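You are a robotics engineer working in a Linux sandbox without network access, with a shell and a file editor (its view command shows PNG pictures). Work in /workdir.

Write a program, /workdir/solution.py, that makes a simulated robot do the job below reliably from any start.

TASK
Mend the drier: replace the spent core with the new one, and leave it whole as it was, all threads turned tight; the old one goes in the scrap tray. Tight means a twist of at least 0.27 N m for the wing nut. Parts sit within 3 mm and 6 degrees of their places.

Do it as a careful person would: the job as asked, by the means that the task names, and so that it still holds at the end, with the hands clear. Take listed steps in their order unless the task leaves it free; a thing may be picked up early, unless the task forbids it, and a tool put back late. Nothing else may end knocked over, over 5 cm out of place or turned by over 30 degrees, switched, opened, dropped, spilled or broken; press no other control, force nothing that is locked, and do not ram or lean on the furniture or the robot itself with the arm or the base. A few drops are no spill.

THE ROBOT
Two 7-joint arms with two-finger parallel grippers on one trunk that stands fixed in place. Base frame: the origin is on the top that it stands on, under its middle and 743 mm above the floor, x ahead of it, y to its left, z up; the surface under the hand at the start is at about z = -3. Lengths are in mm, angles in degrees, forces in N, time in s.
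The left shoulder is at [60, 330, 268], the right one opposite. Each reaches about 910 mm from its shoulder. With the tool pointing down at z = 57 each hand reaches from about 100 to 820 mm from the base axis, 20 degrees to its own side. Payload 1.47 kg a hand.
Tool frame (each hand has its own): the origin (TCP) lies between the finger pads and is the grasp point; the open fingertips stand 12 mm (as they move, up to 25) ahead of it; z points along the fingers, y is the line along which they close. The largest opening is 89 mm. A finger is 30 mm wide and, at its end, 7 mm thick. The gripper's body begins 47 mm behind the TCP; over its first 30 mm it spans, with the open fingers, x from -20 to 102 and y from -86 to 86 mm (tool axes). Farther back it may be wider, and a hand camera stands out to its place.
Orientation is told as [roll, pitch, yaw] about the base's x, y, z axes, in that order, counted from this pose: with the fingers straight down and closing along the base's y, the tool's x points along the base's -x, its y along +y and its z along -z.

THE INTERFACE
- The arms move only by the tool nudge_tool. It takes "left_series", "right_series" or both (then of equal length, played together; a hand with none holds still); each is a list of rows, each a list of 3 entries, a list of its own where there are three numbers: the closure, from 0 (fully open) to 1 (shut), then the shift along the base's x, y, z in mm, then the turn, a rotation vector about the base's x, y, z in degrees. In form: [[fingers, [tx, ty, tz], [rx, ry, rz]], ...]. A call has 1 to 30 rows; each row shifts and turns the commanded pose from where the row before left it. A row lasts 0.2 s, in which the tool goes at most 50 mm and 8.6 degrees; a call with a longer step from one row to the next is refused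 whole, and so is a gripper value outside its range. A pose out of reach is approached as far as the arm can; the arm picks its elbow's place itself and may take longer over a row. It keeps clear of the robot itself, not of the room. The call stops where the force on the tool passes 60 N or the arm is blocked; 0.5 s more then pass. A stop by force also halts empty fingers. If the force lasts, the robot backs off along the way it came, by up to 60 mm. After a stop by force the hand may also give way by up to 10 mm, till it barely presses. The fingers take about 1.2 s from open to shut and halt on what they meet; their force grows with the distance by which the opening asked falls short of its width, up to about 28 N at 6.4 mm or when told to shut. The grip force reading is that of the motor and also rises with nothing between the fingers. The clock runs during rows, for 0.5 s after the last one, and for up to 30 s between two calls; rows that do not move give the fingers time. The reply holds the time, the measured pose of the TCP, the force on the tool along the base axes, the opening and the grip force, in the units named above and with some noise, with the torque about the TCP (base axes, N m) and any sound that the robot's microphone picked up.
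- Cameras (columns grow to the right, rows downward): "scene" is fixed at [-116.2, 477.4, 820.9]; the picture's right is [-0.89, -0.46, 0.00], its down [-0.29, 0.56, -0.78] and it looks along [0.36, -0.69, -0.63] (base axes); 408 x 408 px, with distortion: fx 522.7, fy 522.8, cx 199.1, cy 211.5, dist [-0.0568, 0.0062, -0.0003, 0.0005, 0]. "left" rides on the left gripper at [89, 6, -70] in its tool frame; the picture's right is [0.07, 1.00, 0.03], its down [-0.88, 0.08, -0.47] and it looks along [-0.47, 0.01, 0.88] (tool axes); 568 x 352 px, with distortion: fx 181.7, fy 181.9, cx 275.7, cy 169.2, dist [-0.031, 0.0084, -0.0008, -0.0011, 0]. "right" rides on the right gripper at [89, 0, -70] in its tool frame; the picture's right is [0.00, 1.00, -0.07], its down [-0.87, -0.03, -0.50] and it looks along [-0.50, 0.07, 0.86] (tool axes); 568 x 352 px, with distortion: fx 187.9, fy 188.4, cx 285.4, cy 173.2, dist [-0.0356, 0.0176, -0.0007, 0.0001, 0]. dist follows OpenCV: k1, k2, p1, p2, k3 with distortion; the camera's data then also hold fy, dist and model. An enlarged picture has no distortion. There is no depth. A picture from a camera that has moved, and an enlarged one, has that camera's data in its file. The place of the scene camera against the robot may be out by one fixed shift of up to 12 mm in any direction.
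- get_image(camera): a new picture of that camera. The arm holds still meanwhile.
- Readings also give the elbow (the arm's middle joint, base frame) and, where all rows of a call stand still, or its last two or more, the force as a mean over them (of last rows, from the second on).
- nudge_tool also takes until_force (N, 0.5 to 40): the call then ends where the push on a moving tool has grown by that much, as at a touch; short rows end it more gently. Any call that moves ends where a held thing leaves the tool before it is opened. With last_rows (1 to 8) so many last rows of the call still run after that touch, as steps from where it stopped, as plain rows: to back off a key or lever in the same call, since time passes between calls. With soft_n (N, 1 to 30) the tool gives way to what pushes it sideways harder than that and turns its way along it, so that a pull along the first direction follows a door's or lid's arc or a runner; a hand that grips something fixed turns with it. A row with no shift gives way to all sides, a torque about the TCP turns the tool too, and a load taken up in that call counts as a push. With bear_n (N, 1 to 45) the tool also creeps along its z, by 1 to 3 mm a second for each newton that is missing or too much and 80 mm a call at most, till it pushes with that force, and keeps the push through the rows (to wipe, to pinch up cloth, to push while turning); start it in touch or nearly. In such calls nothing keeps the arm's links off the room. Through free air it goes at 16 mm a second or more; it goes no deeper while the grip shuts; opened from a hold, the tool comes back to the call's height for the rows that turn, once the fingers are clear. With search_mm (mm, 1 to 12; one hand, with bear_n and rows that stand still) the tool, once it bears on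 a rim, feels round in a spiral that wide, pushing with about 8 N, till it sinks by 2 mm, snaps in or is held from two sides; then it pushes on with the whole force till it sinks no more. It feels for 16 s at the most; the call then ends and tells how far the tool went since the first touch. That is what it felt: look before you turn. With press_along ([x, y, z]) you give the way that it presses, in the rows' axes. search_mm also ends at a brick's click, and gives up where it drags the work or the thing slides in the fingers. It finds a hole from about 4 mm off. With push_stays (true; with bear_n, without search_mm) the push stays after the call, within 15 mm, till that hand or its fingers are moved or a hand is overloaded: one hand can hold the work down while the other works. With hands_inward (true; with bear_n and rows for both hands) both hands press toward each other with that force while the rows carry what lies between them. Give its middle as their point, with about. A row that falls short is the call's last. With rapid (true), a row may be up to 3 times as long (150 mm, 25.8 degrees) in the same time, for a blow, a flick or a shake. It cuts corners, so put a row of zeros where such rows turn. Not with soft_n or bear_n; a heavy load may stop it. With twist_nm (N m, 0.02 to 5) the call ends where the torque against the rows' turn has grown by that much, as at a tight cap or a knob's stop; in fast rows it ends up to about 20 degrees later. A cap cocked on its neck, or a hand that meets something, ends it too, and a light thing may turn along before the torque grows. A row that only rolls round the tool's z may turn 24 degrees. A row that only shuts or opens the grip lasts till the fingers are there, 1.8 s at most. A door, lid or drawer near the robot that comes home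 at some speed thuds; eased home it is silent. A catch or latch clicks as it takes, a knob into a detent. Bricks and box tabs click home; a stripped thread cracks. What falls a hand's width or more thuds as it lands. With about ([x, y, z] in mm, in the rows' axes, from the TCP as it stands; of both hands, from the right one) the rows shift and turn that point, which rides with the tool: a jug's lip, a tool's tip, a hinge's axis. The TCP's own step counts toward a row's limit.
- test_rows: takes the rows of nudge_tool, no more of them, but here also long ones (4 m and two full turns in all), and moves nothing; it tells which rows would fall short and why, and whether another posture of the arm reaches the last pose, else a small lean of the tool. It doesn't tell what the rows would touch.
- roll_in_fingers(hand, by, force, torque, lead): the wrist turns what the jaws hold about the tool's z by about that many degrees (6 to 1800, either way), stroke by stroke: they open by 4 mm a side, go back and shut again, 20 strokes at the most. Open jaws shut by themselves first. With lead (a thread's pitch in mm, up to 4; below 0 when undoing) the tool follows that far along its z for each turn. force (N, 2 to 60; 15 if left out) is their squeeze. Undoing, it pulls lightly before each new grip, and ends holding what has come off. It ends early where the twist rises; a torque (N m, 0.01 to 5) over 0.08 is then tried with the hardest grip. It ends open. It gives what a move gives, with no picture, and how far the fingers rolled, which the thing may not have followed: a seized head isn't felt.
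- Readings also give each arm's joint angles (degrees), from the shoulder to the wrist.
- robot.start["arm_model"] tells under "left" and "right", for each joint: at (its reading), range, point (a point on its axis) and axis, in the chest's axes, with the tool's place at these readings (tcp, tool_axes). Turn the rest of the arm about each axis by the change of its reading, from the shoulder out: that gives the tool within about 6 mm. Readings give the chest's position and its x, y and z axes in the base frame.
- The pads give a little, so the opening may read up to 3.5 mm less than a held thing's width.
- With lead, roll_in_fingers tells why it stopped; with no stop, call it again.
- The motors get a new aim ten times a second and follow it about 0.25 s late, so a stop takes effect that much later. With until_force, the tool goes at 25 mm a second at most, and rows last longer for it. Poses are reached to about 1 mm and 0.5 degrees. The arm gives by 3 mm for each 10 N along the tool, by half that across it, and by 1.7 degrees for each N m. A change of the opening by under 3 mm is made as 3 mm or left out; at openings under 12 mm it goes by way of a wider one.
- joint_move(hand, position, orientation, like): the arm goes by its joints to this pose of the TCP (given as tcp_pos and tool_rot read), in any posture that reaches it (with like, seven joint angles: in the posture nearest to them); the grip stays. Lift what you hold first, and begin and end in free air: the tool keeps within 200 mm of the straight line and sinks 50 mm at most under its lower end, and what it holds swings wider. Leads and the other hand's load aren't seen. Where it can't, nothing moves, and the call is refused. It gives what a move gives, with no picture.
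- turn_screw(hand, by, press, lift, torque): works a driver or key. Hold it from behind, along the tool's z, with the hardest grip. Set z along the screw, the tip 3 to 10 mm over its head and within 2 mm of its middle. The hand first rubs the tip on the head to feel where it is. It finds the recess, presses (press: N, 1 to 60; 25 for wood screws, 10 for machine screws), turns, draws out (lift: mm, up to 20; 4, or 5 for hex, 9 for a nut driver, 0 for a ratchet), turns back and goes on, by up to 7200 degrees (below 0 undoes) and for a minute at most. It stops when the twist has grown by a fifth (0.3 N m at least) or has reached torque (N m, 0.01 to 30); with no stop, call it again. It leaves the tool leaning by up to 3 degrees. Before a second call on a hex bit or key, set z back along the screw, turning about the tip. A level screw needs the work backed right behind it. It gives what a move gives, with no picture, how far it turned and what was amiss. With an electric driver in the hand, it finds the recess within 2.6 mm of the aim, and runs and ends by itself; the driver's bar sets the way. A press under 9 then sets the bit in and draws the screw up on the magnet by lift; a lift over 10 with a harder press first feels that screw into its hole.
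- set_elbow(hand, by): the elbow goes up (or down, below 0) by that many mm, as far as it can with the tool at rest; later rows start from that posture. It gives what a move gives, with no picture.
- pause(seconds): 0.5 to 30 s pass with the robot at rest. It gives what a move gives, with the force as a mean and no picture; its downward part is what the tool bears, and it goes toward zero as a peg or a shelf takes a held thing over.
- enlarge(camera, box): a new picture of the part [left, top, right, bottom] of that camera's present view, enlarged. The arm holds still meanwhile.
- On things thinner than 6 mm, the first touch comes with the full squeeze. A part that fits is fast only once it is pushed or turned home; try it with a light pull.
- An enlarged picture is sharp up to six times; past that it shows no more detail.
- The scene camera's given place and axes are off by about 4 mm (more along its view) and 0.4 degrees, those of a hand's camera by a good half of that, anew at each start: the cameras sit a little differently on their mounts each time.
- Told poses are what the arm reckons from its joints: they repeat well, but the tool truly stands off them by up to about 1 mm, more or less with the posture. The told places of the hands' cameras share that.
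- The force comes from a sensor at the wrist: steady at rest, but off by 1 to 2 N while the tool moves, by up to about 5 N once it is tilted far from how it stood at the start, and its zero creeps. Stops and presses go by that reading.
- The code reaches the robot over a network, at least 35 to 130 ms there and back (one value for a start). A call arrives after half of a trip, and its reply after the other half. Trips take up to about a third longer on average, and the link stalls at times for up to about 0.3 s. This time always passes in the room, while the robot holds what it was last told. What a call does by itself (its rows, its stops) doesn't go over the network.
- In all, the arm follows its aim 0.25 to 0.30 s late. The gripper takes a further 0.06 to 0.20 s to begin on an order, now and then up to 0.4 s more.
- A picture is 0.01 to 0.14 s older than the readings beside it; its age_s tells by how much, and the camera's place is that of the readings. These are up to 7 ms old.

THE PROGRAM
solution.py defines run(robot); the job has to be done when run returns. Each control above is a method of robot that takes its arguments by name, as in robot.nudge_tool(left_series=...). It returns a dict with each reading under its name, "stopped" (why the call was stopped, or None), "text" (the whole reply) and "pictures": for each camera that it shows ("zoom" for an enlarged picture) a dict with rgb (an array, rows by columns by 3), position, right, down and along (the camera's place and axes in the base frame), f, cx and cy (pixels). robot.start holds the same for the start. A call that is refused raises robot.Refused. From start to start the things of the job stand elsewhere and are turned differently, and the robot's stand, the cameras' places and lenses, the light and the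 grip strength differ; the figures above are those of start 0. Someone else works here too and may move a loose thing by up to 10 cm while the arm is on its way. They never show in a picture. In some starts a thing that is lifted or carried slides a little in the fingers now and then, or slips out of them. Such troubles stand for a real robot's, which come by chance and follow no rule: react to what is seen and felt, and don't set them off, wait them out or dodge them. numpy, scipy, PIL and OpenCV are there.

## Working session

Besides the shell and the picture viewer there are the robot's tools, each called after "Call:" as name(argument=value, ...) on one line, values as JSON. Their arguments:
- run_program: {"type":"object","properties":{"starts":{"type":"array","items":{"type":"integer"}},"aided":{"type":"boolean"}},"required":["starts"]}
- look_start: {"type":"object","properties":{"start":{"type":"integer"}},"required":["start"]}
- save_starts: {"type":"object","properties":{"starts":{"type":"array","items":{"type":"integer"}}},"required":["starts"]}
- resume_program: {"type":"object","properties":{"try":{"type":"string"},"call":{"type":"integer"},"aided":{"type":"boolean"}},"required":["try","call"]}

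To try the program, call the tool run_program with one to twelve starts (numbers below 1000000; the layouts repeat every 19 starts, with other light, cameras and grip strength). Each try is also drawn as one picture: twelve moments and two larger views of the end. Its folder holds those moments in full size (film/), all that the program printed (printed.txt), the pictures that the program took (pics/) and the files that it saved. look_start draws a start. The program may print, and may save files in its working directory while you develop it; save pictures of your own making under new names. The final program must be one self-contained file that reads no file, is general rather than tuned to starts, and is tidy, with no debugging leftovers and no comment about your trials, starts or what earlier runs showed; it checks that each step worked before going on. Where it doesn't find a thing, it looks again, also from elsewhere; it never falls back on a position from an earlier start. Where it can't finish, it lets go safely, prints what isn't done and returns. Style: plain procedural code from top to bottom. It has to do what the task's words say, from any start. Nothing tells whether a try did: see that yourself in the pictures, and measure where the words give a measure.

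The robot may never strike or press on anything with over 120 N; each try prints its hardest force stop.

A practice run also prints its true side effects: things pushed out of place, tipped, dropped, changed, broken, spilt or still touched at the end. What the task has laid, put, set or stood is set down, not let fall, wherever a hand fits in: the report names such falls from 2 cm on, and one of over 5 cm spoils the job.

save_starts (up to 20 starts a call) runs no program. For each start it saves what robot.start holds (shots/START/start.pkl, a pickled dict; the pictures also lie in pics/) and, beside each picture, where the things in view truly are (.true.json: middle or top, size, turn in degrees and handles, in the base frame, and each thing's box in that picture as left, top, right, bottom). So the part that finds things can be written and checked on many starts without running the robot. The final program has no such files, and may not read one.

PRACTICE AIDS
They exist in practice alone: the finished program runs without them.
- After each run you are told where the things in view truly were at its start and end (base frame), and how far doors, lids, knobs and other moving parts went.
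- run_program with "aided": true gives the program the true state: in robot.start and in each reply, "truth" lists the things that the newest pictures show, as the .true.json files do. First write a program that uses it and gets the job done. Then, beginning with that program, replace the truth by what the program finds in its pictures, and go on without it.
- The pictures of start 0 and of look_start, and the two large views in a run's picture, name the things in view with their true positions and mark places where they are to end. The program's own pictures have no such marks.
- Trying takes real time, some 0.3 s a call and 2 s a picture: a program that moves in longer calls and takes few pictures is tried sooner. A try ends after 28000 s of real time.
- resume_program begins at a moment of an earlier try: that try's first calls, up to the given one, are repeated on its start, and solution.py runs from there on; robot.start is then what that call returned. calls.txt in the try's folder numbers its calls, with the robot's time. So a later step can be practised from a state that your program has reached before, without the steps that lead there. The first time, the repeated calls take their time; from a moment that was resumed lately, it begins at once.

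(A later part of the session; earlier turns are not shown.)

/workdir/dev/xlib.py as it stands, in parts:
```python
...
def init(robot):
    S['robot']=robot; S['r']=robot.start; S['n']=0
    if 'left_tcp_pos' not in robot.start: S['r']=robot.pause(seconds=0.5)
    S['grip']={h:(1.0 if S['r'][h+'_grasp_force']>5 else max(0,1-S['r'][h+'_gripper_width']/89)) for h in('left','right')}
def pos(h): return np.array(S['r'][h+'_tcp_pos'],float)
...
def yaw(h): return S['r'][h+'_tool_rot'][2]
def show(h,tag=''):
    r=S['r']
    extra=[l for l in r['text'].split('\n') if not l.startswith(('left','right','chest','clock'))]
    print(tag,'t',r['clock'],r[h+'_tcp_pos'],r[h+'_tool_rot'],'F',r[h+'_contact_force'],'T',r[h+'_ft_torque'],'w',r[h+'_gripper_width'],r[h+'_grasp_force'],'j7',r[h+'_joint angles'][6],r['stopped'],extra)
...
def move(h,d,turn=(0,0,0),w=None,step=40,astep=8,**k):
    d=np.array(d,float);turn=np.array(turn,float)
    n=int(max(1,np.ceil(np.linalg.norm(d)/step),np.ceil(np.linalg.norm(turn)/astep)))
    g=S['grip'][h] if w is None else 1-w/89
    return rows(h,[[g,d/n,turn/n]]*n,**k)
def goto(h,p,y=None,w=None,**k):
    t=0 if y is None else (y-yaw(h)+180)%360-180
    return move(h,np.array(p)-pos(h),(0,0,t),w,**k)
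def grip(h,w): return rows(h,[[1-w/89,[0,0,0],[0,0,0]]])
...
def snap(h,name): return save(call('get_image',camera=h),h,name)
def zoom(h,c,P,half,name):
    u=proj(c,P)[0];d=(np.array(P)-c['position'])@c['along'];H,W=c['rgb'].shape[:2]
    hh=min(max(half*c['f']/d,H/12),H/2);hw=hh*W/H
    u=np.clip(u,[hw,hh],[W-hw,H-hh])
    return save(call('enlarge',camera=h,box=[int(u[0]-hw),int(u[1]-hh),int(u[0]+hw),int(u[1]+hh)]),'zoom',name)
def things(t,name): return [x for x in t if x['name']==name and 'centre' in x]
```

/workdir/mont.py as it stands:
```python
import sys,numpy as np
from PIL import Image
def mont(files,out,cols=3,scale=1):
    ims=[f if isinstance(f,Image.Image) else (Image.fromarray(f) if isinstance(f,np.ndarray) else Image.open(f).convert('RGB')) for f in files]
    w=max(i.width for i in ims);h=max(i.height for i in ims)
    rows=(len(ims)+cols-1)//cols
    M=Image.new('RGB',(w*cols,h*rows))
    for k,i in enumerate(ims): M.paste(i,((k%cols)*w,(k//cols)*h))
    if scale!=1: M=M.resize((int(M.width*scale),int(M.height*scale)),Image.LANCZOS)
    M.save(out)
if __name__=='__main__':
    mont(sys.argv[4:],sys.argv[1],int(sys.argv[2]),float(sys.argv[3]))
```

Call:
run_program(starts=[0], aided=true)

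```text
start 0: the program ran to its end; ended at 273 s after 150 calls; force stops 0; side effects: none; picture: runs/005_start0/film.png
truly, at the start (base frame, mm): new core middle [240.0, -201.0, 40.0], turned 95.0 degrees; drier shell middle [255.0, -23.0, 113.0], turned -87.0 degrees; wing nut middle [252.0, 40.0, 174.0], turned -100.0 degrees; wing nut middle [259.0, -85.0, 173.0], turned -148.0 degrees; scrap tray top [348.0, 160.0, 1.0], turned -83.0 degrees; leaflet middle [592.0, -225.0, 129.0], turned -90.0 degrees; scrap tray middle [348.0, 160.0, 14.0], turned -83.0 degrees
truly, at the end (base frame, mm): new core middle [240.0, -201.0, 40.0], turned 95.0 degrees; spring plate middle [255.0, -23.0, 134.0], turned -87.0 degrees; drier shell middle [400.0, -21.0, 70.0], turned -87.0 degrees; wing nut middle [190.0, 150.0, 10.0], turned 0.0 degrees; wing nut middle [403.0, -83.0, 129.0], turned 29.0 degrees; spent core middle [255.0, -23.0, 83.0], turned -87.0 degrees; scrap tray top [348.0, 160.0, 1.0], turned -83.0 degrees; scrap tray middle [348.0, 160.0, 14.0], turned -83.0 degrees; leaflet middle [592.0, -225.0, 129.0], turned -90.0 degrees
ew core', 'centre': [240.0, -201.0, 40.0], 'size': [53.0, 53.0, 86.0], 'yaw': 95.0, 'tilt': 0, 'foot_top_z': [-3.0, 83.0]}, {'name': 'spring plate', 'centre': [255.0, -23.0, 134.0], 'size': [52.0, 52.0, 34.0], 'yaw': -87.0, 'tilt': 0, 'foot_top_z': [117.0, 151.0]}, {'name': 'drier shell', 'centre': [400.0, -21.0, 70.0], 'size': [151.0, 73.0, 147.0], 'yaw': -87.0, 'tilt': 0, 'foot_top_z': [-3.0, 144.0]}, {'name': 'wing nut', 'centre': [190.0, 150.0, 10.0], 'size': [42.0, 17.0, 26.0], 'yaw': 0.0, 'tilt': 0, 'foot_top_z': [-3.0, 23.0]}, {'name': 'wing nut', 'centre': [403.0, -83.0, 129.0], 'size': [42.0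, 17.0, 26.0], 'yaw': 29.0, 'tilt': 0, 'foot_top_z': [116.0, 142.0]}, {'name': 'spent core', 'centre': [255.0, -23.0, 83.0], 'size': [53.0, 53.0, 86.0], 'yaw': -87.0, 'tilt': 0, 'foot_top_z': [40.0, 126.0]}, {'name': 'scrap tray', 'top': [348.0, 160.0, 1.0], 'size': [147.0, 128.0], 'yaw': -83.0}, {'name': 'scrap tray', 'centre': [348.0, 160.0, 14.0], 'size': [159.0, 140.0, 34.0], 'yaw': -83.0, 'tilt': 0, 'foot_top_z': [-3.0, 31.0]}, {'name': 'leaflet', 'centre': [592.0, -225.0, 129.0], 'size': [418.0, 192.0, 264.0], 'yaw': -90.0, 'tilt': 0, 'foot_top_z': [-3.0, 261.0]}]
view t 272.4 [255.0, -23.1, 216.8] [0.1, 0.0, -179.9] F [0.2, -0.2, 0.0] T [0.04, 0.04, 0.0] w 45.2 0.1 j7 58.9 None []
[{'name': 'new core', 'centre': [240.0, -201.0, 40.0], 'size': [53.0, 53.0, 86.0], 'yaw': 95.0, 'tilt': 0, 'foot_top_z': [-3.0, 83.0]}, {'name': 'spring plate', 'centre': [255.0, -23.0, 134.0], 'size': [52.0, 52.0, 34.0], 'yaw': -87.0, 'tilt': 0, 'foot_top_z': [117.0, 151.0]}, {'name': 'drier shell', 'centre': [400.0, -21.0, 70.0], 'size': [151.0, 73.0, 147.0], 'yaw': -87.0, 'tilt': 0, 'foot_top_z': [-3.0, 144.0]}, {'name': 'wing nut', 'centre': [190.0, 150.0, 10.0], 'size': [42.0, 17.0, 26.0], 'yaw': 0.0, 'tilt': 0, 'foot_top_z': [-3.0, 23.0]}, {'name': 'wing nut', 'centre': [403.0, -83.0, 129.0], 'size': [42.0, 17.0, 26.0], 'yaw': 29.0, 'tilt': 0, 'foot_top_z': [116.0, 142.0]}, {'name': 'spent core', 'centre': [255.0, -23.0, 83.0], 'size': [53.0, 53.0, 86.0], 'yaw': -87.0, 'tilt': 0, 'foot_top_z': [40.0, 126.0]}, {'name': 'scrap tray', 'top': [348.0, 160.0, 1.0], 'size': [147.0, 128.0], 'yaw': -83.0}, {'name': 'scrap tray', 'centre': [348.0, 160.0, 14.0], 'size': [159.0, 140.0, 34.0], 'yaw': -83.0, 'tilt': 0, 'foot_top_z': [-3.0, 31.0]}, {'name': 'leaflet', 'centre': [592.0, -225.0, 129.0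], 'size': [418.0, 192.0, 264.0], 'yaw': -90.0, 'tilt': 0, 'foot_top_z': [-3.0, 261.0]}]
```

```bash
cd /workdir/runs/005_start0; grep -v '^\[' printed.txt | cut -c1-200 | grep -v '^turn'; tail -1 printed.txt; python3 ../../mont.py /tmp/m.png 3 1 offz0.png ntz0.png sz0.png s1.png s2.png v0.png z0.png z90.png z180.png
```

```text
pull t 10.0 [251.9, 38.7, 201.6] [0.1, -0.3, -100.0] F [4.0, -6.9, -4.7] T [-0.19, -0.13, -0.03] w 5.2 26.9 j7 116.3 None []
pull t 18.4 [251.8, 38.7, 201.2] [0.3, -0.1, -100.1] F [3.2, -5.3, -4.3] T [-0.08, -0.02, -0.02] w 5.2 26.7 j7 116.6 None []
pull t 27.1 [251.6, 39.0, 203.1] [0.3, 0.0, -100.0] F [3.1, -4.2, -4.7] T [-0.04, -0.07, -0.02] w 5.2 27.2 j7 117.0 None []
pull t 35.9 [251.9, 39.2, 203.0] [0.3, 0.0, -100.3] F [5.4, -5.6, -4.6] T [0.05, -0.07, -0.01] w 5.2 26.7 j7 117.0 None []
pull t 44.5 [251.8, 39.3, 204.2] [0.4, -0.1, -99.7] F [3.5, -4.5, -4.6] T [-0.01, -0.04, -0.02] w 5.2 27.1 j7 117.5 None []
pull t 52.9 [251.9, 39.1, 204.6] [0.1, -0.3, -99.8] F [3.9, -6.1, -2.9] T [0.27, -0.12, -0.01] w 5.2 26.5 j7 117.3 None []
pull t 61.4 [251.7, 39.1, 205.7] [0.3, -0.1, -99.8] F [3.3, -4.9, -4.7] T [-0.05, -0.1, -0.03] w 5.2 26.4 j7 117.6 None []
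pull t 70.2 [252.0, 39.6, 206.4] [0.2, -0.2, -100.0] F [2.9, -5.3, -4.2] T [0.0, -0.14, -0.02] w 5.2 26.6 j7 117.3 None []
pull t 78.6 [251.9, 39.2, 207.2] [0.2, -0.3, -99.8] F [3.5, -5.0, -2.5] T [-0.01, -0.02, -0.02] w 5.2 26.8 j7 117.4 None []
pull t 87.0 [251.2, 40.5, 210.0] [0.1, -0.1, -100.1] F [0.0, 0.0, -0.2] T [0.0, 0.0, 0.0] w 5.7 26.4 j7 117.2 None []
pull2 t 88.2 [251.1, 40.3, 211.9] [0.1, -0.1, -100.1] F [0.1, 0.0, 0.1] T [0.01, 0.01, 0.0] w 5.7 26.6 j7 117.2 None []
off t 89.4 [251.2, 40.6, 224.4] [0.1, -0.1, -100.1] F [-0.1, -0.2, -0.3] T [0.03, -0.01, 0.0] w 5.7 26.8 j7 117.1 None []
down t 102.2 [190.1, 149.5, 38.6] [0.1, 0.1, -0.2] F [-0.2, 0.1, 1.1] T [0.02, 0.02, 0.0] w 5.2 27.3 j7 -110.2 stopped in row 7 (left hand): the force on the tool changed by as much as was asked; the 
pull t 114.6 [258.1, -85.6, 199.6] [0.1, 0.0, -147.9] F [-0.4, -5.4, -2.6] T [0.02, -0.06, -0.02] w 5.2 26.7 j7 96.6 None []
pull t 123.8 [258.8, -85.4, 200.4] [0.1, 0.0, -148.2] F [0.7, -1.8, -5.3] T [0.0, -0.01, 0.02] w 5.2 27.3 j7 96.2 None []
pull t 133.2 [258.4, -85.6, 202.9] [0.2, -0.1, -148.0] F [0.2, -5.2, -1.7] T [-0.04, -0.02, -0.01] w 5.2 26.7 j7 96.3 None []
pull t 141.7 [257.9, -85.4, 202.1] [0.3, -0.1, -148.0] F [0.4, -6.7, -4.6] T [-0.03, -0.04, -0.02] w 5.2 26.8 j7 96.3 None []
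pull t 150.3 [258.0, -85.8, 203.3] [0.1, -0.2, -147.9] F [-0.2, -5.8, -5.0] T [-0.11, -0.13, -0.02] w 5.2 26.8 j7 96.3 None []
pull t 159.0 [258.7, -85.4, 203.9] [0.2, -0.2, -147.9] F [-1.2, -3.6, -0.9] T [0.0, -0.07, -0.02] w 5.2 27.5 j7 96.2 None []
pull2 t 160.2 [258.6, -85.4, 203.9] [0.3, -0.2, -147.9] F [1.4, -8.2, -5.6] T [-0.03, -0.07, -0.02] w 5.2 26.9 j7 96.2 None []
pull t 169.4 [258.5, -85.3, 204.6] [0.1, -0.2, -148.1] F [0.0, -5.6, -1.8] T [-0.04, -0.08, -0.02] w 5.2 27.0 j7 95.9 None []
pull t 178.0 [258.8, -85.3, 205.3] [0.1, -0.2, -147.8] F [0.4, -6.1, -1.9] T [0.02, -0.03, -0.02] w 5.2 26.8 j7 96.1 None []
pull t 186.4 [258.5, -85.4, 205.9] [0.2, -0.2, -148.1] F [0.5, -6.5, -4.8] T [-0.03, -0.1, -0.02] w 5.2 26.7 j7 95.9 None []
pull t 195.1 [258.4, -85.3, 207.1] [0.3, -0.1, -148.1] F [0.5, -5.6, -3.8] T [-0.05, -0.06, -0.02] w 5.2 27.0 j7 95.9 None []
pull t 203.7 [258.7, -85.2, 208.1] [0.2, -0.1, -148.0] F [0.3, -6.1, -3.9] T [-0.03, -0.06, -0.02] w 5.2 27.0 j7 96.0 None []
pull t 212.3 [258.8, -85.2, 208.7] [0.2, -0.2, -147.8] F [0.3, -5.9, -4.1] T [-0.04, -0.06, -0.02] w 5.2 26.9 j7 96.1 None []
pull t 220.8 [258.6, -85.2, 211.3] [0.1, -0.2, -147.9] F [-1.8, -2.3, -0.4] T [-0.02, 0.11, 0.0] w 5.2 27.2 j7 95.8 None []
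pull2 t 222.0 [259.3, -84.7, 213.1] [0.1, 0.0, -148.1] F [0.1, 0.3, -0.1] T [-0.04, 0.01, 0.01] w 5.2 27.0 j7 95.7 None []
off t 223.4 [258.9, -84.9, 225.4] [0.1, 0.0, -148.1] F [-0.1, -0.1, -0.2] T [0.02, -0.01, 0.0] w 0.0 20.2 j7 95.4 stopped in row 3 (left hand): the held thing left the tool; the commanded pose is now 
down t 235.1 [149.8, 70.2, 27.1] [0.2, 0.0, -0.3] F [0.2, 0.2, 0.3] T [-0.02, 0.03, 0.0] w 0.0 20.2 j7 -109.7 None []
hex t 245.5 [256.0, -22.7, 187.2] [0.1, 0.0, 2.9] F [-0.2, 1.1, 0.3] T [0.21, -0.24, 0.06] w 23.7 27.8 j7 -115.3 None []
lift t 246.9 [255.6, -22.2, 187.3] [0.2, 0.0, 2.9] F [-0.2, -0.1, -5.9] T [0.01, -0.04, 0.0] w 23.7 27.8 j7 -115.3 None []
lift t 248.0 [256.1, -23.0, 196.5] [0.1, 0.0, 2.9] F [0.4, -1.0, -10.7] T [0.2, 0.01, -0.01] w 23.7 28.3 j7 -115.3 None []
lift t 249.0 [255.7, -22.3, 197.3] [0.6, 0.0, 2.9] F [-0.2, 0.5, -11.3] T [0.02, 0.0, 0.0] w 23.7 27.7 j7 -115.1 None []
lift t 250.0 [256.0, -22.6, 203.3] [0.2, 0.0, 2.9] F [0.1, 0.2, -10.7] T [-0.01, 0.02, 0.01] w 23.7 28.3 j7 -115.2 None []
lift t 254.4 [256.3, -23.0, 353.4] [0.2, 0.0, 2.9] F [0.1, -0.1, -10.7] T [0.02, 0.01, 0.0] w 23.7 27.4 j7 -115.4 None []
down t 261.6 [400.6, -20.4, 144.1] [0.1, 0.0, 3.1] F [0.2, -0.3, -7.7] T [-0.08, 0.01, 0.02] w 23.7 28.3 j7 -133.2 stopped in row 8 (left hand): the force on the tool changed by as much as was asked; 
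view t 265.5 [254.9, -23.1, 216.9] [0.4, -0.1, -0.1] F [0.1, -0.3, 0.6] T [0.05, 0.04, 0.01] w 45.2 0.0 j7 -118.1 None []
view t 268.9 [255.4, -22.9, 217.2] [0.2, -0.2, 90.1] F [-0.5, -0.2, 0.5] T [0.03, -0.06, 0.0] w 45.2 0.1 j7 -29.3 None []
view t 272.4 [255.0, -23.1, 216.8] [0.1, 0.0, -179.9] F [0.2, -0.2, 0.0] T [0.04, 0.04, 0.0] w 45.2 0.1 j7 58.9 None []
[{'name': 'new core', 'centre': [240.0, -201.0, 40.0], 'size': [53.0, 53.0, 86.0], 'yaw': 95.0, 'tilt': 0, 'foot_top_z': [-3.0, 83.0]}, {'name': 'spring plate', 'centre': [255.0, -23.0, 134.0], 'size': [52.0, 52.0, 34.0], 'yaw': -87.0, 'tilt': 0, 'foot_top_z': [117.0, 151.0]}, {'name': 'drier shell', 'centre': [400.0, -21.0, 70.0], 'size': [151.0, 73.0, 147.0], 'yaw': -87.0, 'tilt': 0, 'foot_top_z': [-3.0, 144.0]}, {'name': 'wing nut', 'centre': [190.0, 150.0, 10.0], 'size': [42.0, 17.0, 26.0], 'yaw': 0.0, 'tilt': 0, 'foot_top_z': [-3.0, 23.0]}, {'name': 'wing nut', 'centre': [403.0, -83.0, 129.0], 'size': [42.0, 17.0, 26.0], 'yaw': 29.0, 'tilt': 0, 'foot_top_z': [116.0, 142.0]}, {'name': 'spent core', 'centre': [255.0, -23.0, 83.0], 'size': [53.0, 53.0, 86.0], 'yaw': -87.0, 'tilt': 0, 'foot_top_z': [40.0, 126.0]}, {'name': 'scrap tray', 'top': [348.0, 160.0, 1.0], 'size': [147.0, 128.0], 'yaw': -83.0}, {'name': 'scrap tray', 'centre': [348.0, 160.0, 14.0], 'size': [159.0, 140.0, 34.0], 'yaw': -83.0, 'tilt': 0, 'foot_top_z': [-3.0, 31.0]}, {'name': 'leaflet', 'centre': [592.0, -225.0, 129.0], 'size': [418.0, 192.0, 264.0], 'yaw': -90.0, 'tilt': 0, 'foot_top_z': [-3.0, 261.0]}]
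```

View /tmp/m.png

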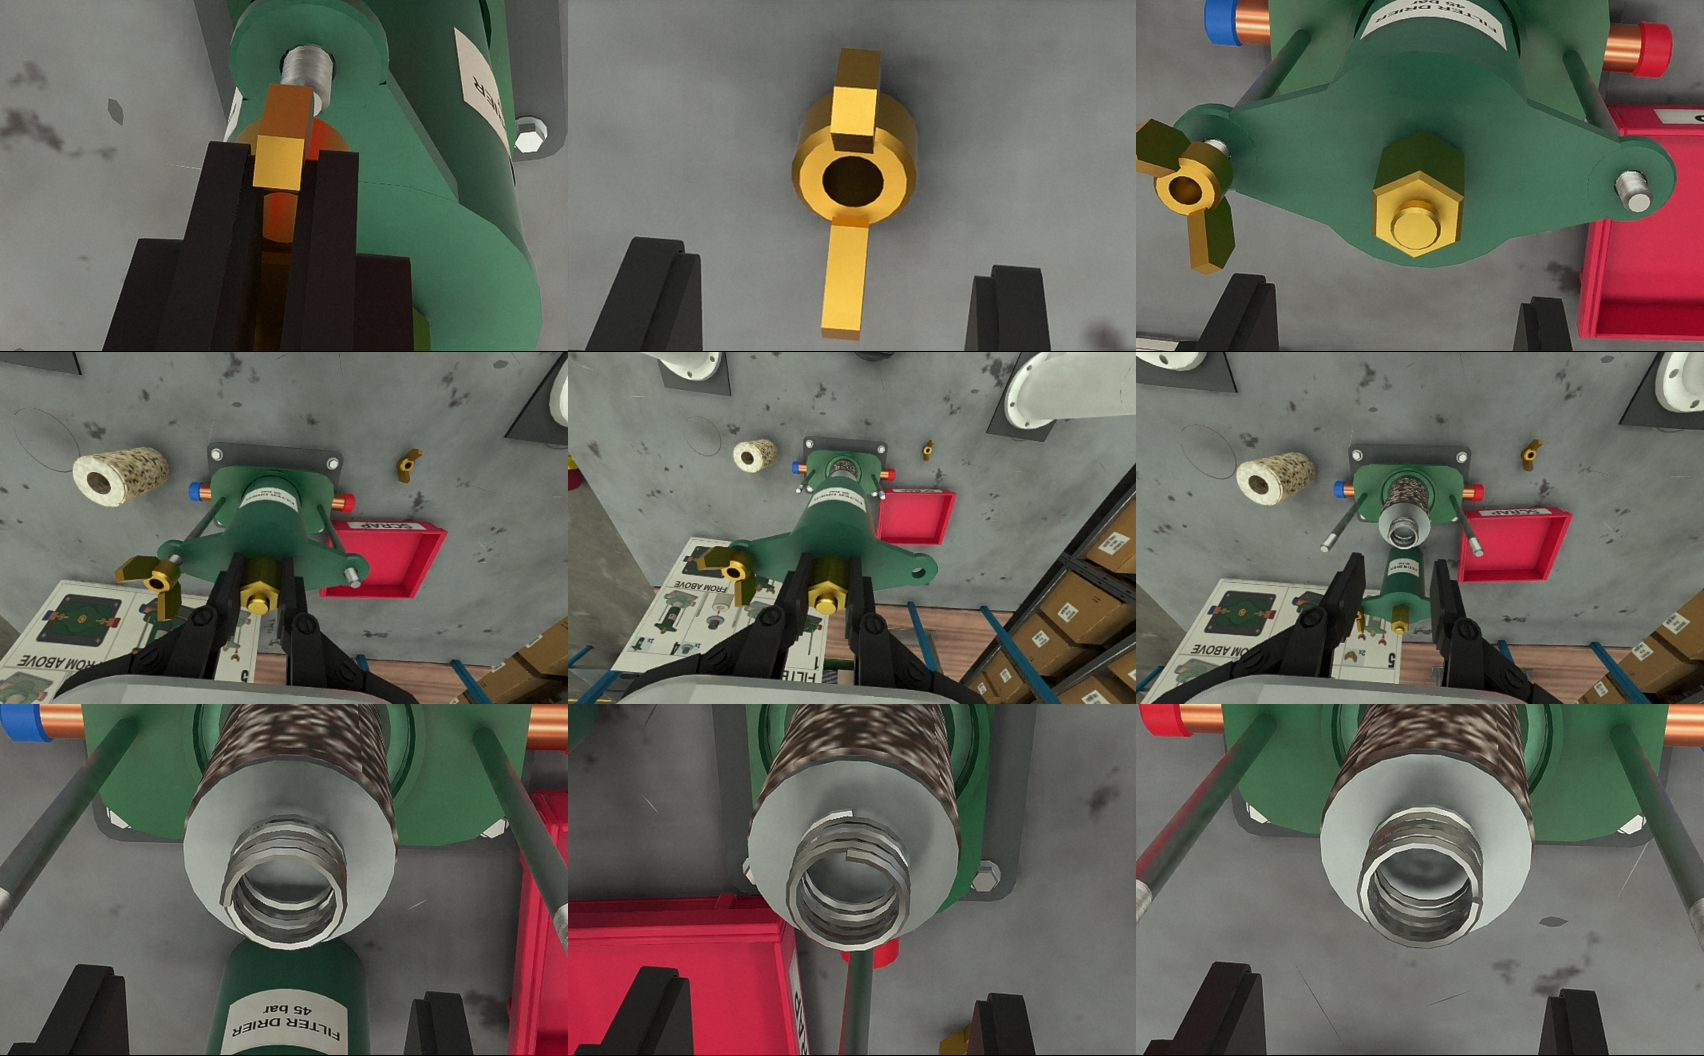

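```bash
cd /workdir; grep -n -E ' 2(19|2[0-4])\.[0-9] s' runs/005_start0/calls.txt; grep -E 'stopped in' runs/005_start0/printed.txt | cut -c100-; cat > dev/e4.py <<'E'
def run(robot):
    init(robot); h='left'; show(h,'st')
    for i in range(8):
        p=snap(h,'a'); z=zoom(h,p,pos(h)-[0,0,30],20,'z%d'%i); print(things(z['truth'],'wing nut'))
        move(h,[0,0,3 if i<6 else 10],step=1.5); show(h,'up')
E
cat dev/xlib.py dev/e4.py > solution.py
```

```text
110:110 219.6 s nudge_tool
111:111 220.8 s nudge_tool
112:112 222.0 s nudge_tool
113:113 223.4 s nudge_tool
114:114 223.5 s get_image
115:115 223.7 s enlarge
116:116 224.7 s nudge_tool
3 j7 -110.2 stopped in row 7 (left hand): the force on the tool changed by as much as was asked; the commanded pose now lies on the row's line, as far along as the tool got ["stopped in row 7 (left hand): the force on the tool changed by as much as was asked; the commanded pose now lies on the row's line, as far along as the tool got"]
0 20.2 j7 95.4 stopped in row 3 (left hand): the held thing left the tool; the commanded pose is now the measured one ['stopped in row 3 (left hand): the held thing left the tool; the commanded pose is now the measured one']
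 28.3 j7 -133.2 stopped in row 8 (left hand): the force on the tool changed by as much as was asked; the commanded pose now lies on the row's line, as far along as the tool got ["stopped in row 8 (left hand): the force on the tool changed by as much as was asked; the commanded pose now lies on the row's line, as far along as the tool got"]
```

Call:
resume_program(try="005_start0", call=112, aided=true)

```text
start 0: the program ran to its end; ended at 236 s after 24 calls; force stops 0; side effects: svc nut1 is still touched; picture: runs/006_start0/film.png
truly, at the start (base frame, mm): new core middle [240.0, -201.0, 40.0], turned 95.0 degrees; drier shell middle [255.0, -23.0, 113.0], turned -87.0 degrees; wing nut middle [252.0, 40.0, 174.0], turned -100.0 degrees; wing nut middle [259.0, -85.0, 173.0], turned -148.0 degrees; scrap tray top [348.0, 160.0, 1.0], turned -83.0 degrees; leaflet middle [592.0, -225.0, 129.0], turned -90.0 degrees; scrap tray middle [348.0, 160.0, 14.0], turned -83.0 degrees
truly, at the end (base frame, mm): new core middle [240.0, -201.0, 40.0], turned 95.0 degrees; drier shell middle [255.0, -23.0, 113.0], turned -87.0 degrees; wing nut middle [190.0, 150.0, 10.0], turned 0.0 degrees; wing nut middle [258.0, -85.0, 216.0], turned 32.0 degrees; scrap tray top [348.0, 160.0, 1.0], turned -83.0 degrees; scrap tray middle [348.0, 160.0, 14.0], turned -83.0 degrees; leaflet middle [592.0, -225.0, 129.0], turned -90.0 degrees
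 'tilt': 0, 'foot_top_z': [168.0, 194.0]}]
up t 225.0 [259.3, -84.8, 219.5] [0.1, 0.0, -148.1] F [-0.3, -0.2, 0.1] T [0.03, -0.03, 0.0] w 5.2 26.6 j7 95.5 None []
[{'name': 'wing nut', 'centre': [190.0, 150.0, 10.0], 'size': [42.0, 17.0, 26.0], 'yaw': 0.0, 'tilt': 0, 'foot_top_z': [-3.0, 23.0]}, {'name': 'wing nut', 'centre': [258.0, -85.0, 184.0], 'size': [42.0, 17.0, 26.0], 'yaw': 32.0, 'tilt': 0, 'foot_top_z': [171.0, 197.0]}]
up t 226.4 [259.1, -84.5, 222.2] [0.1, 0.0, -148.1] F [-0.3, 0.1, -0.3] T [0.0, -0.04, 0.01] w 5.2 26.6 j7 95.4 None []
[{'name': 'wing nut', 'centre': [190.0, 150.0, 10.0], 'size': [42.0, 17.0, 26.0], 'yaw': 0.0, 'tilt': 0, 'foot_top_z': [-3.0, 23.0]}, {'name': 'wing nut', 'centre': [258.0, -85.0, 187.0], 'size': [42.0, 17.0, 26.0], 'yaw': 32.0, 'tilt': 0, 'foot_top_z': [174.0, 200.0]}]
up t 227.8 [259.2, -84.4, 225.3] [0.1, 0.0, -148.1] F [0.1, -0.1, -0.1] T [0.03, 0.02, 0.0] w 5.2 26.2 j7 95.3 None []
[{'name': 'wing nut', 'centre': [190.0, 150.0, 10.0], 'size': [42.0, 17.0, 26.0], 'yaw': 0.0, 'tilt': 0, 'foot_top_z': [-3.0, 23.0]}, {'name': 'wing nut', 'centre': [258.0, -85.0, 190.0], 'size': [42.0, 17.0, 26.0], 'yaw': 32.0, 'tilt': 0, 'foot_top_z': [177.0, 203.0]}]
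up t 229.2 [258.9, -84.4, 228.3] [0.1, 0.0, -148.1] F [0.0, -0.1, 0.1] T [0.03, 0.02, 0.0] w 5.2 26.4 j7 95.2 None []
[{'name': 'wing nut', 'centre': [190.0, 150.0, 10.0], 'size': [42.0, 17.0, 26.0], 'yaw': 0.0, 'tilt': 0, 'foot_top_z': [-3.0, 23.0]}, {'name': 'wing nut', 'centre': [258.0, -85.0, 194.0], 'size': [42.0, 17.0, 26.0], 'yaw': 32.0, 'tilt': 0, 'foot_top_z': [181.0, 207.0]}]
up t 230.7 [259.2, -84.2, 231.7] [0.1, 0.0, -148.1] F [0.0, 0.0, -0.1] T [0.0, 0.01, 0.0] w 5.2 26.8 j7 95.2 None []
[{'name': 'wing nut', 'centre': [190.0, 150.0, 10.0], 'size': [42.0, 17.0, 26.0], 'yaw': 0.0, 'tilt': 0, 'foot_top_z': [-3.0, 23.0]}, {'name': 'wing nut', 'centre': [258.0, -85.0, 196.0], 'size': [42.0, 17.0, 26.0], 'yaw': 32.0, 'tilt': 0, 'foot_top_z': [183.0, 209.0]}]
up t 233.2 [259.0, -84.5, 241.5] [0.1, 0.0, -148.1] F [0.1, -0.2, 0.1] T [0.03, 0.02, 0.0] w 5.2 26.4 j7 95.0 None []
[{'name': 'wing nut', 'centre': [190.0, 150.0, 10.0], 'size': [42.0, 17.0, 26.0], 'yaw': 0.0, 'tilt': 0, 'foot_top_z': [-3.0, 23.0]}, {'name': 'wing nut', 'centre': [258.0, -85.0, 206.0], 'size': [42.0, 17.0, 26.0], 'yaw': 32.0, 'tilt': 0, 'foot_top_z': [193.0, 219.0]}]
up t 235.6 [259.1, -84.4, 250.8] [0.1, 0.0, -148.1] F [-0.1, 0.1, -0.2] T [-0.01, 0.0, 0.0] w 5.2 26.3 j7 94.8 None []
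```

```bash
cd /workdir/runs/006*; cat printed.txt | cut -c1-300;  python3 ../../mont.py /tmp/m.png 4 0.7 z?.png
```

```text
st t 222.0 [259.1, -84.8, 213.1] [0.1, 0.0, -148.1] F [0.1, 0.3, -0.1] T [-0.04, 0.01, 0.01] w 5.2 26.9 j7 95.7 None []
[{'name': 'wing nut', 'centre': [190.0, 150.0, 10.0], 'size': [42.0, 17.0, 26.0], 'yaw': 0.0, 'tilt': 0, 'foot_top_z': [-3.0, 23.0]}, {'name': 'wing nut', 'centre': [259.0, -84.0, 185.0], 'size': [42.0, 17.0, 26.0], 'yaw': 32.0, 'tilt': 0, 'foot_top_z': [172.0, 198.0]}]
up t 223.5 [259.3, -84.3, 216.2] [0.1, 0.0, -148.1] F [0.7, -0.4, -0.4] T [-0.02, -0.01, 0.01] w 5.7 0.5 j7 95.6 None []
[{'name': 'wing nut', 'centre': [190.0, 150.0, 10.0], 'size': [42.0, 17.0, 26.0], 'yaw': 0.0, 'tilt': 0, 'foot_top_z': [-3.0, 23.0]}, {'name': 'wing nut', 'centre': [259.0, -85.0, 181.0], 'size': [42.0, 17.0, 26.0], 'yaw': 33.0, 'tilt': 0, 'foot_top_z': [168.0, 194.0]}]
up t 225.0 [259.3, -84.8, 219.5] [0.1, 0.0, -148.1] F [-0.3, -0.2, 0.1] T [0.03, -0.03, 0.0] w 5.2 26.6 j7 95.5 None []
[{'name': 'wing nut', 'centre': [190.0, 150.0, 10.0], 'size': [42.0, 17.0, 26.0], 'yaw': 0.0, 'tilt': 0, 'foot_top_z': [-3.0, 23.0]}, {'name': 'wing nut', 'centre': [258.0, -85.0, 184.0], 'size': [42.0, 17.0, 26.0], 'yaw': 32.0, 'tilt': 0, 'foot_top_z': [171.0, 197.0]}]
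up t 226.4 [259.1, -84.5, 222.2] [0.1, 0.0, -148.1] F [-0.3, 0.1, -0.3] T [0.0, -0.04, 0.01] w 5.2 26.6 j7 95.4 None []
[{'name': 'wing nut', 'centre': [190.0, 150.0, 10.0], 'size': [42.0, 17.0, 26.0], 'yaw': 0.0, 'tilt': 0, 'foot_top_z': [-3.0, 23.0]}, {'name': 'wing nut', 'centre': [258.0, -85.0, 187.0], 'size': [42.0, 17.0, 26.0], 'yaw': 32.0, 'tilt': 0, 'foot_top_z': [174.0, 200.0]}]
up t 227.8 [259.2, -84.4, 225.3] [0.1, 0.0, -148.1] F [0.1, -0.1, -0.1] T [0.03, 0.02, 0.0] w 5.2 26.2 j7 95.3 None []
[{'name': 'wing nut', 'centre': [190.0, 150.0, 10.0], 'size': [42.0, 17.0, 26.0], 'yaw': 0.0, 'tilt': 0, 'foot_top_z': [-3.0, 23.0]}, {'name': 'wing nut', 'centre': [258.0, -85.0, 190.0], 'size': [42.0, 17.0, 26.0], 'yaw': 32.0, 'tilt': 0, 'foot_top_z': [177.0, 203.0]}]
up t 229.2 [258.9, -84.4, 228.3] [0.1, 0.0, -148.1] F [0.0, -0.1, 0.1] T [0.03, 0.02, 0.0] w 5.2 26.4 j7 95.2 None []
[{'name': 'wing nut', 'centre': [190.0, 150.0, 10.0], 'size': [42.0, 17.0, 26.0], 'yaw': 0.0, 'tilt': 0, 'foot_top_z': [-3.0, 23.0]}, {'name': 'wing nut', 'centre': [258.0, -85.0, 194.0], 'size': [42.0, 17.0, 26.0], 'yaw': 32.0, 'tilt': 0, 'foot_top_z': [181.0, 207.0]}]
up t 230.7 [259.2, -84.2, 231.7] [0.1, 0.0, -148.1] F [0.0, 0.0, -0.1] T [0.0, 0.01, 0.0] w 5.2 26.8 j7 95.2 None []
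[{'name': 'wing nut', 'centre': [190.0, 150.0, 10.0], 'size': [42.0, 17.0, 26.0], 'yaw': 0.0, 'tilt': 0, 'foot_top_z': [-3.0, 23.0]}, {'name': 'wing nut', 'centre': [258.0, -85.0, 196.0], 'size': [42.0, 17.0, 26.0], 'yaw': 32.0, 'tilt': 0, 'foot_top_z': [183.0, 209.0]}]
up t 233.2 [259.0, -84.5, 241.5] [0.1, 0.0, -148.1] F [0.1, -0.2, 0.1] T [0.03, 0.02, 0.0] w 5.2 26.4 j7 95.0 None []
[{'name': 'wing nut', 'centre': [190.0, 150.0, 10.0], 'size': [42.0, 17.0, 26.0], 'yaw': 0.0, 'tilt': 0, 'foot_top_z': [-3.0, 23.0]}, {'name': 'wing nut', 'centre': [258.0, -85.0, 206.0], 'size': [42.0, 17.0, 26.0], 'yaw': 32.0, 'tilt': 0, 'foot_top_z': [193.0, 219.0]}]
up t 235.6 [259.1, -84.4, 250.8] [0.1, 0.0, -148.1] F [-0.1, 0.1, -0.2] T [-0.01, 0.0, 0.0] w 5.2 26.3 j7 94.8 None []
```

View /tmp/m.png

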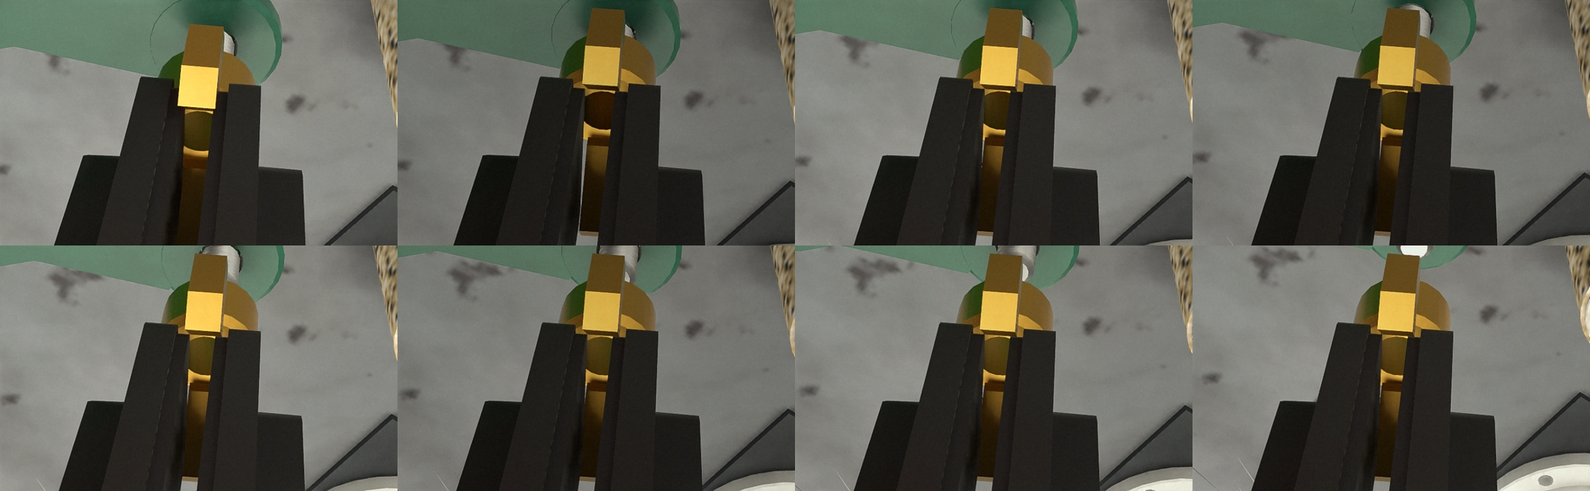

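```bash
cd /workdir; cat >> dev/xlib.py <<'E'
def yawto(h,p,y,w=None):
    cur=(yaw(h)+45)%360-45
    move(h,np.array(p)-pos(h),(0,0,y-cur),w)
def look(h,P,half,name,what=None):
    p=snap(h,name); z=zoom(h,p,P,half,name+'z')
    if what: 
        t=things(p['truth'],what); print('   ',name,[(x['centre'],x['yaw'],x['tilt'],x['foot_top_z']) for x in t]); return t
E
cat > dev/e5.py <<'E'
def run(robot):
    init(robot); h='left'; c=np.array([255.5,-22.7]); top=187; zt=-3
    move(h,[0,0,12],step=4); show(h,'off')
    grip(h,30); goto(h,[258.7,-85,168.5+14.5+25]); grip(h,0); move(h,[0,0,12],step=4); show(h,'off')
    look(h,pos(h)-[0,0,35],25,'nh','wing nut')
    spot=(150,70)
    move(h,[0,0,40]); yawto(h,[*spot,pos(h)[2]],0); goto(h,[*spot,zt+50]); 
    move(h,[0,0,-20],step=2,until_force=3); show(h,'down')
    grip(h,30); goto(h,[*spot,top+70])
    yawto(h,[c[0],c[1],top+70],3,w=45)
    goto(h,[c[0],c[1],top]); grip(h,0); show(h,'hex')
    look(h,[*c,top-40],60,'s0','drier shell')
    move(h,[0,0,150],step=8); show(h,'lift'); look(h,pos(h)-[0,0,50],70,'s1','drier shell')
    goto(h,[420,-20,pos(h)[2]]); goto(h,[420,-20,top-43+10]); look(h,pos(h)-[0,0,50],70,'s2','drier shell')
    move(h,[0,0,-20],step=2,until_force=10); show(h,'down')
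    grip(h,45); goto(h,[420,-20,top+50]); look(h,[420,-20,100],70,'s3','drier shell')
    yawto(h,[*c,top+50],93); goto(h,[*c,133+25]); look(h,[*c,135],35,'p0','spring plate')
    grip(h,0); show(h,'plate'); move(h,[0,0,70],step=8); show(h,'lift'); look(h,pos(h)-[0,0,25],35,'p1','spring plate')
    goto(h,[130,-80,pos(h)[2]]); goto(h,[130,-80,zt+41+10]); look(h,pos(h)-[0,0,25],35,'p2','spring plate')
    move(h,[0,0,-20],step=2,until_force=3); show(h,'down'); grip(h,50); move(h,[0,0,40]); look(h,[130,-80,15],35,'p3','spring plate')
    move(h,[0,70,-10]); look(h,[130,-80,15],35,'p4','spring plate')
    goto(h,[130,-10,top+40]); goto(h,[*c,top+40],w=72); look(h,[*c,110],50,'c0','spent core')
    goto(h,[*c,126-35+22]); look(h,[*c,110],50,'c1','spent core'); grip(h,0); show(h,'core')
    move(h,[0,0,20],step=4); show(h,'lift'); move(h,[0,0,130],step=20); show(h,'lift'); look(h,pos(h)-[0,0,25],50,'c2','spent core')
    goto(h,[348,160,pos(h)[2]]); goto(h,[348,160,1+86-13+15]); move(h,[0,0,-30],step=2,until_force=4); show(h,'down')
    grip(h,80); move(h,[0,0,160]); look(h,[348,160,60],70,'c3','spent core')
    goto(h,[*c,top+30]); look(h,[*c,50],60,'b0')
    yawto(h,[*c,top+30],3); look(h,[*c,50],60,'b1'); look(h,[*c,165],60,'b2')
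    goto(h,[c[0]-80,c[1],top+10]); look(h,[*c,50],60,'b3')
    goto(h,[c[0]-80,c[1],top+30]);
    yawto(h,[240,-201,top+30],3); goto(h,[240,-201,150]); look(h,[240,-201,60],50,'c4','new core')
E
cat dev/xlib.py dev/e5.py > solution.py
```

```text
(no output)
```

Call:
resume_program(try="005_start0", call=112, aided=true)

```text
start 0: the program ran to its end; ended at 313 s after 85 calls; force stops 0; side effects: none; picture: runs/007_start0/film.png
truly, at the start (base frame, mm): new core middle [240.0, -201.0, 40.0], turned 95.0 degrees; drier shell middle [255.0, -23.0, 113.0], turned -87.0 degrees; wing nut middle [252.0, 40.0, 174.0], turned -100.0 degrees; wing nut middle [259.0, -85.0, 173.0], turned -148.0 degrees; scrap tray top [348.0, 160.0, 1.0], turned -83.0 degrees; leaflet middle [592.0, -225.0, 129.0], turned -90.0 degrees; scrap tray middle [348.0, 160.0, 14.0], turned -83.0 degrees
truly, at the end (base frame, mm): new core middle [240.0, -201.0, 40.0], turned 95.0 degrees; spring plate middle [129.0, -80.0, 14.0], turned -87.0 degrees; drier shell middle [421.0, -21.0, 70.0], turned -87.0 degrees; wing nut middle [190.0, 150.0, 10.0], turned 0.0 degrees; wing nut middle [149.0, 70.0, 10.0], turned -180.0 degrees; spent core middle [348.0, 160.0, 44.0], turned -87.0 degrees; scrap tray top [348.0, 160.0, 1.0], turned -83.0 degrees; leaflet middle [592.0, -225.0, 129.0], turned -90.0 degrees; scrap tray middle [348.0, 160.0, 14.0], turned -83.0 degrees
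, -0.5, -8.2] T [-0.14, -0.08, 0.03] w 23.7 28.6 j7 -135.5 stopped in row 9 (left hand): the force on the tool changed by as much as was asked; the commanded pose now lies on the row's line, as far along as the tool got ["stopped in row 9 (left hand): the force on the tool changed by as much as was asked; the commanded pose now lies on the row's line, as far along as the tool got"]
    s3 [([421.0, -21.0, 70.0], -87.0, 0, [-3.0, 144.0])]
    p0 [([255.0, -22.0, 134.0], -87.0, 0, [117.0, 151.0])]
plate t 266.7 [255.6, -22.9, 158.4] [0.0, 0.0, 92.8] F [0.3, 0.2, 0.4] T [0.03, 0.05, -0.01] w 28.1 28.0 j7 -26.0 None []
lift t 269.1 [255.7, -22.6, 228.9] [0.0, 0.0, 92.8] F [-0.3, -0.1, -2.0] T [0.02, -0.04, 0.0] w 28.1 28.0 j7 -26.0 None []
    p1 [([255.0, -22.0, 205.0], -87.0, 0, [188.0, 222.0])]
    p2 [([129.0, -79.0, 24.0], -87.0, 0, [7.0, 41.0])]
down t 275.1 [129.9, -80.7, 37.8] [0.0, 0.0, 92.8] F [0.0, -0.1, 0.9] T [0.12, 0.04, 0.0] w 28.1 28.1 j7 -3.3 stopped in row 8 (left hand): the force on the tool changed by as much as was asked; the commanded pose now lies on the row's line, as far along as the tool got ["stopped in row 8 (left hand): the force on the tool changed by as much as was asked; the commanded pose now lies on the row's line, as far along as the tool got"]
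    p3 [([129.0, -80.0, 14.0], -87.0, 0, [-3.0, 31.0])]
    p4 [([129.0, -80.0, 14.0], -87.0, 0, [-3.0, 31.0])]
    c0 [([255.0, -22.0, 83.0], -87.0, 0, [40.0, 126.0])]
    c1 [([255.0, -22.0, 83.0], -87.0, 0, [40.0, 126.0])]
core t 286.0 [254.8, -22.9, 113.8] [0.0, 0.1, 92.8] F [0.2, 0.1, 0.6] T [0.07, -0.06, -0.01] w 52.8 28.0 j7 -26.4 None []
lift t 287.7 [254.3, -22.1, 133.1] [0.0, 0.1, 92.9] F [0.1, 0.1, -3.0] T [-0.01, 0.02, 0.0] w 52.8 27.6 j7 -26.5 None []
lift t 289.7 [254.5, -22.4, 263.1] [0.0, 0.1, 92.9] F [0.0, -0.2, -3.4] T [0.03, 0.01, 0.01] w 52.8 27.9 j7 -26.4 None []
    c2 [([254.0, -22.0, 232.0], -87.0, 0, [189.0, 275.0])]
down t 296.3 [348.7, 159.4, 74.8] [0.2, -0.1, 92.9] F [0.0, -0.2, -2.7] T [-0.01, -0.02, 0.0] w 52.8 27.4 j7 -52.6 stopped in row 10 (left hand): the force on the tool changed by as much as was asked; the commanded pose now lies on the row's line, as far along as the tool got ["stopped in row 10 (left hand): the force on the tool changed by as much as was asked; the commanded pose now lies on the row's line, as far along as the tool got"]
    c3 [([348.0, 160.0, 44.0], -87.0, 0, [1.0, 87.0])]
    c4 [([240.0, -201.0, 40.0], 95.0, 0, [-3.0, 83.0])]
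```

```bash
cd /workdir/runs/007*; cat printed.txt | cut -c1-170;  python3 ../../mont.py /tmp/m.png 3 1 s0z.png s1z.png s2z.png p1z.png p4z.png c0z.png c1.png c2z.png c3z.png b0z.png b2z.png b3z.png
```

```text
off t 223.4 [259.1, -84.8, 225.6] [0.1, 0.0, -148.1] F [-0.1, -0.1, -0.2] T [0.02, -0.01, 0.0] w 0.0 20.4 j7 95.4 stopped in row 3 (left hand): the held thing left the to
off t 228.3 [258.5, -85.0, 220.2] [0.1, 0.0, -148.1] F [0.2, 0.0, -0.3] T [0.01, 0.04, 0.01] w 5.7 27.7 j7 95.6 None []
    nh [([190.0, 150.0, 10.0], 0.0, 0, [-3.0, 23.0]), ([258.0, -85.0, 193.0], 32.0, 0, [180.0, 206.0])]
down t 239.3 [150.2, 69.8, 37.2] [0.1, 0.0, 0.0] F [-0.2, 0.0, 0.6] T [0.02, -0.01, 0.0] w 5.2 26.7 j7 -109.8 stopped in row 7 (left hand): the force on the tool changed 
hex t 246.4 [255.4, -22.1, 187.0] [0.0, 0.1, 3.0] F [-0.8, 1.4, 2.3] T [0.18, -0.15, 0.02] w 23.7 27.9 j7 -115.6 None []
    s0 [([255.0, -22.0, 113.0], -87.0, 0, [40.0, 187.0])]
lift t 251.2 [255.0, -22.7, 336.4] [0.1, 0.1, 3.0] F [0.0, 0.1, -10.3] T [-0.01, 0.01, 0.01] w 23.7 27.9 j7 -115.5 None []
    s1 [([255.0, -22.0, 263.0], -87.0, 1, [188.0, 337.0])]
    s2 [([420.0, -20.0, 81.0], -87.0, 1, [6.0, 155.0])]
down t 257.8 [420.5, -20.7, 144.2] [-0.1, 0.1, 3.0] F [0.6, -0.5, -8.2] T [-0.14, -0.08, 0.03] w 23.7 28.6 j7 -135.5 stopped in row 9 (left hand): the force on the tool c
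    s3 [([421.0, -21.0, 70.0], -87.0, 0, [-3.0, 144.0])]
    p0 [([255.0, -22.0, 134.0], -87.0, 0, [117.0, 151.0])]
plate t 266.7 [255.6, -22.9, 158.4] [0.0, 0.0, 92.8] F [0.3, 0.2, 0.4] T [0.03, 0.05, -0.01] w 28.1 28.0 j7 -26.0 None []
lift t 269.1 [255.7, -22.6, 228.9] [0.0, 0.0, 92.8] F [-0.3, -0.1, -2.0] T [0.02, -0.04, 0.0] w 28.1 28.0 j7 -26.0 None []
    p1 [([255.0, -22.0, 205.0], -87.0, 0, [188.0, 222.0])]
    p2 [([129.0, -79.0, 24.0], -87.0, 0, [7.0, 41.0])]
down t 275.1 [129.9, -80.7, 37.8] [0.0, 0.0, 92.8] F [0.0, -0.1, 0.9] T [0.12, 0.04, 0.0] w 28.1 28.1 j7 -3.3 stopped in row 8 (left hand): the force on the tool changed 
    p3 [([129.0, -80.0, 14.0], -87.0, 0, [-3.0, 31.0])]
    p4 [([129.0, -80.0, 14.0], -87.0, 0, [-3.0, 31.0])]
    c0 [([255.0, -22.0, 83.0], -87.0, 0, [40.0, 126.0])]
    c1 [([255.0, -22.0, 83.0], -87.0, 0, [40.0, 126.0])]
core t 286.0 [254.8, -22.9, 113.8] [0.0, 0.1, 92.8] F [0.2, 0.1, 0.6] T [0.07, -0.06, -0.01] w 52.8 28.0 j7 -26.4 None []
lift t 287.7 [254.3, -22.1, 133.1] [0.0, 0.1, 92.9] F [0.1, 0.1, -3.0] T [-0.01, 0.02, 0.0] w 52.8 27.6 j7 -26.5 None []
lift t 289.7 [254.5, -22.4, 263.1] [0.0, 0.1, 92.9] F [0.0, -0.2, -3.4] T [0.03, 0.01, 0.01] w 52.8 27.9 j7 -26.4 None []
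    c2 [([254.0, -22.0, 232.0], -87.0, 0, [189.0, 275.0])]
down t 296.3 [348.7, 159.4, 74.8] [0.2, -0.1, 92.9] F [0.0, -0.2, -2.7] T [-0.01, -0.02, 0.0] w 52.8 27.4 j7 -52.6 stopped in row 10 (left hand): the force on the tool ch
    c3 [([348.0, 160.0, 44.0], -87.0, 0, [1.0, 87.0])]
    c4 [([240.0, -201.0, 40.0], 95.0, 0, [-3.0, 83.0])]
```

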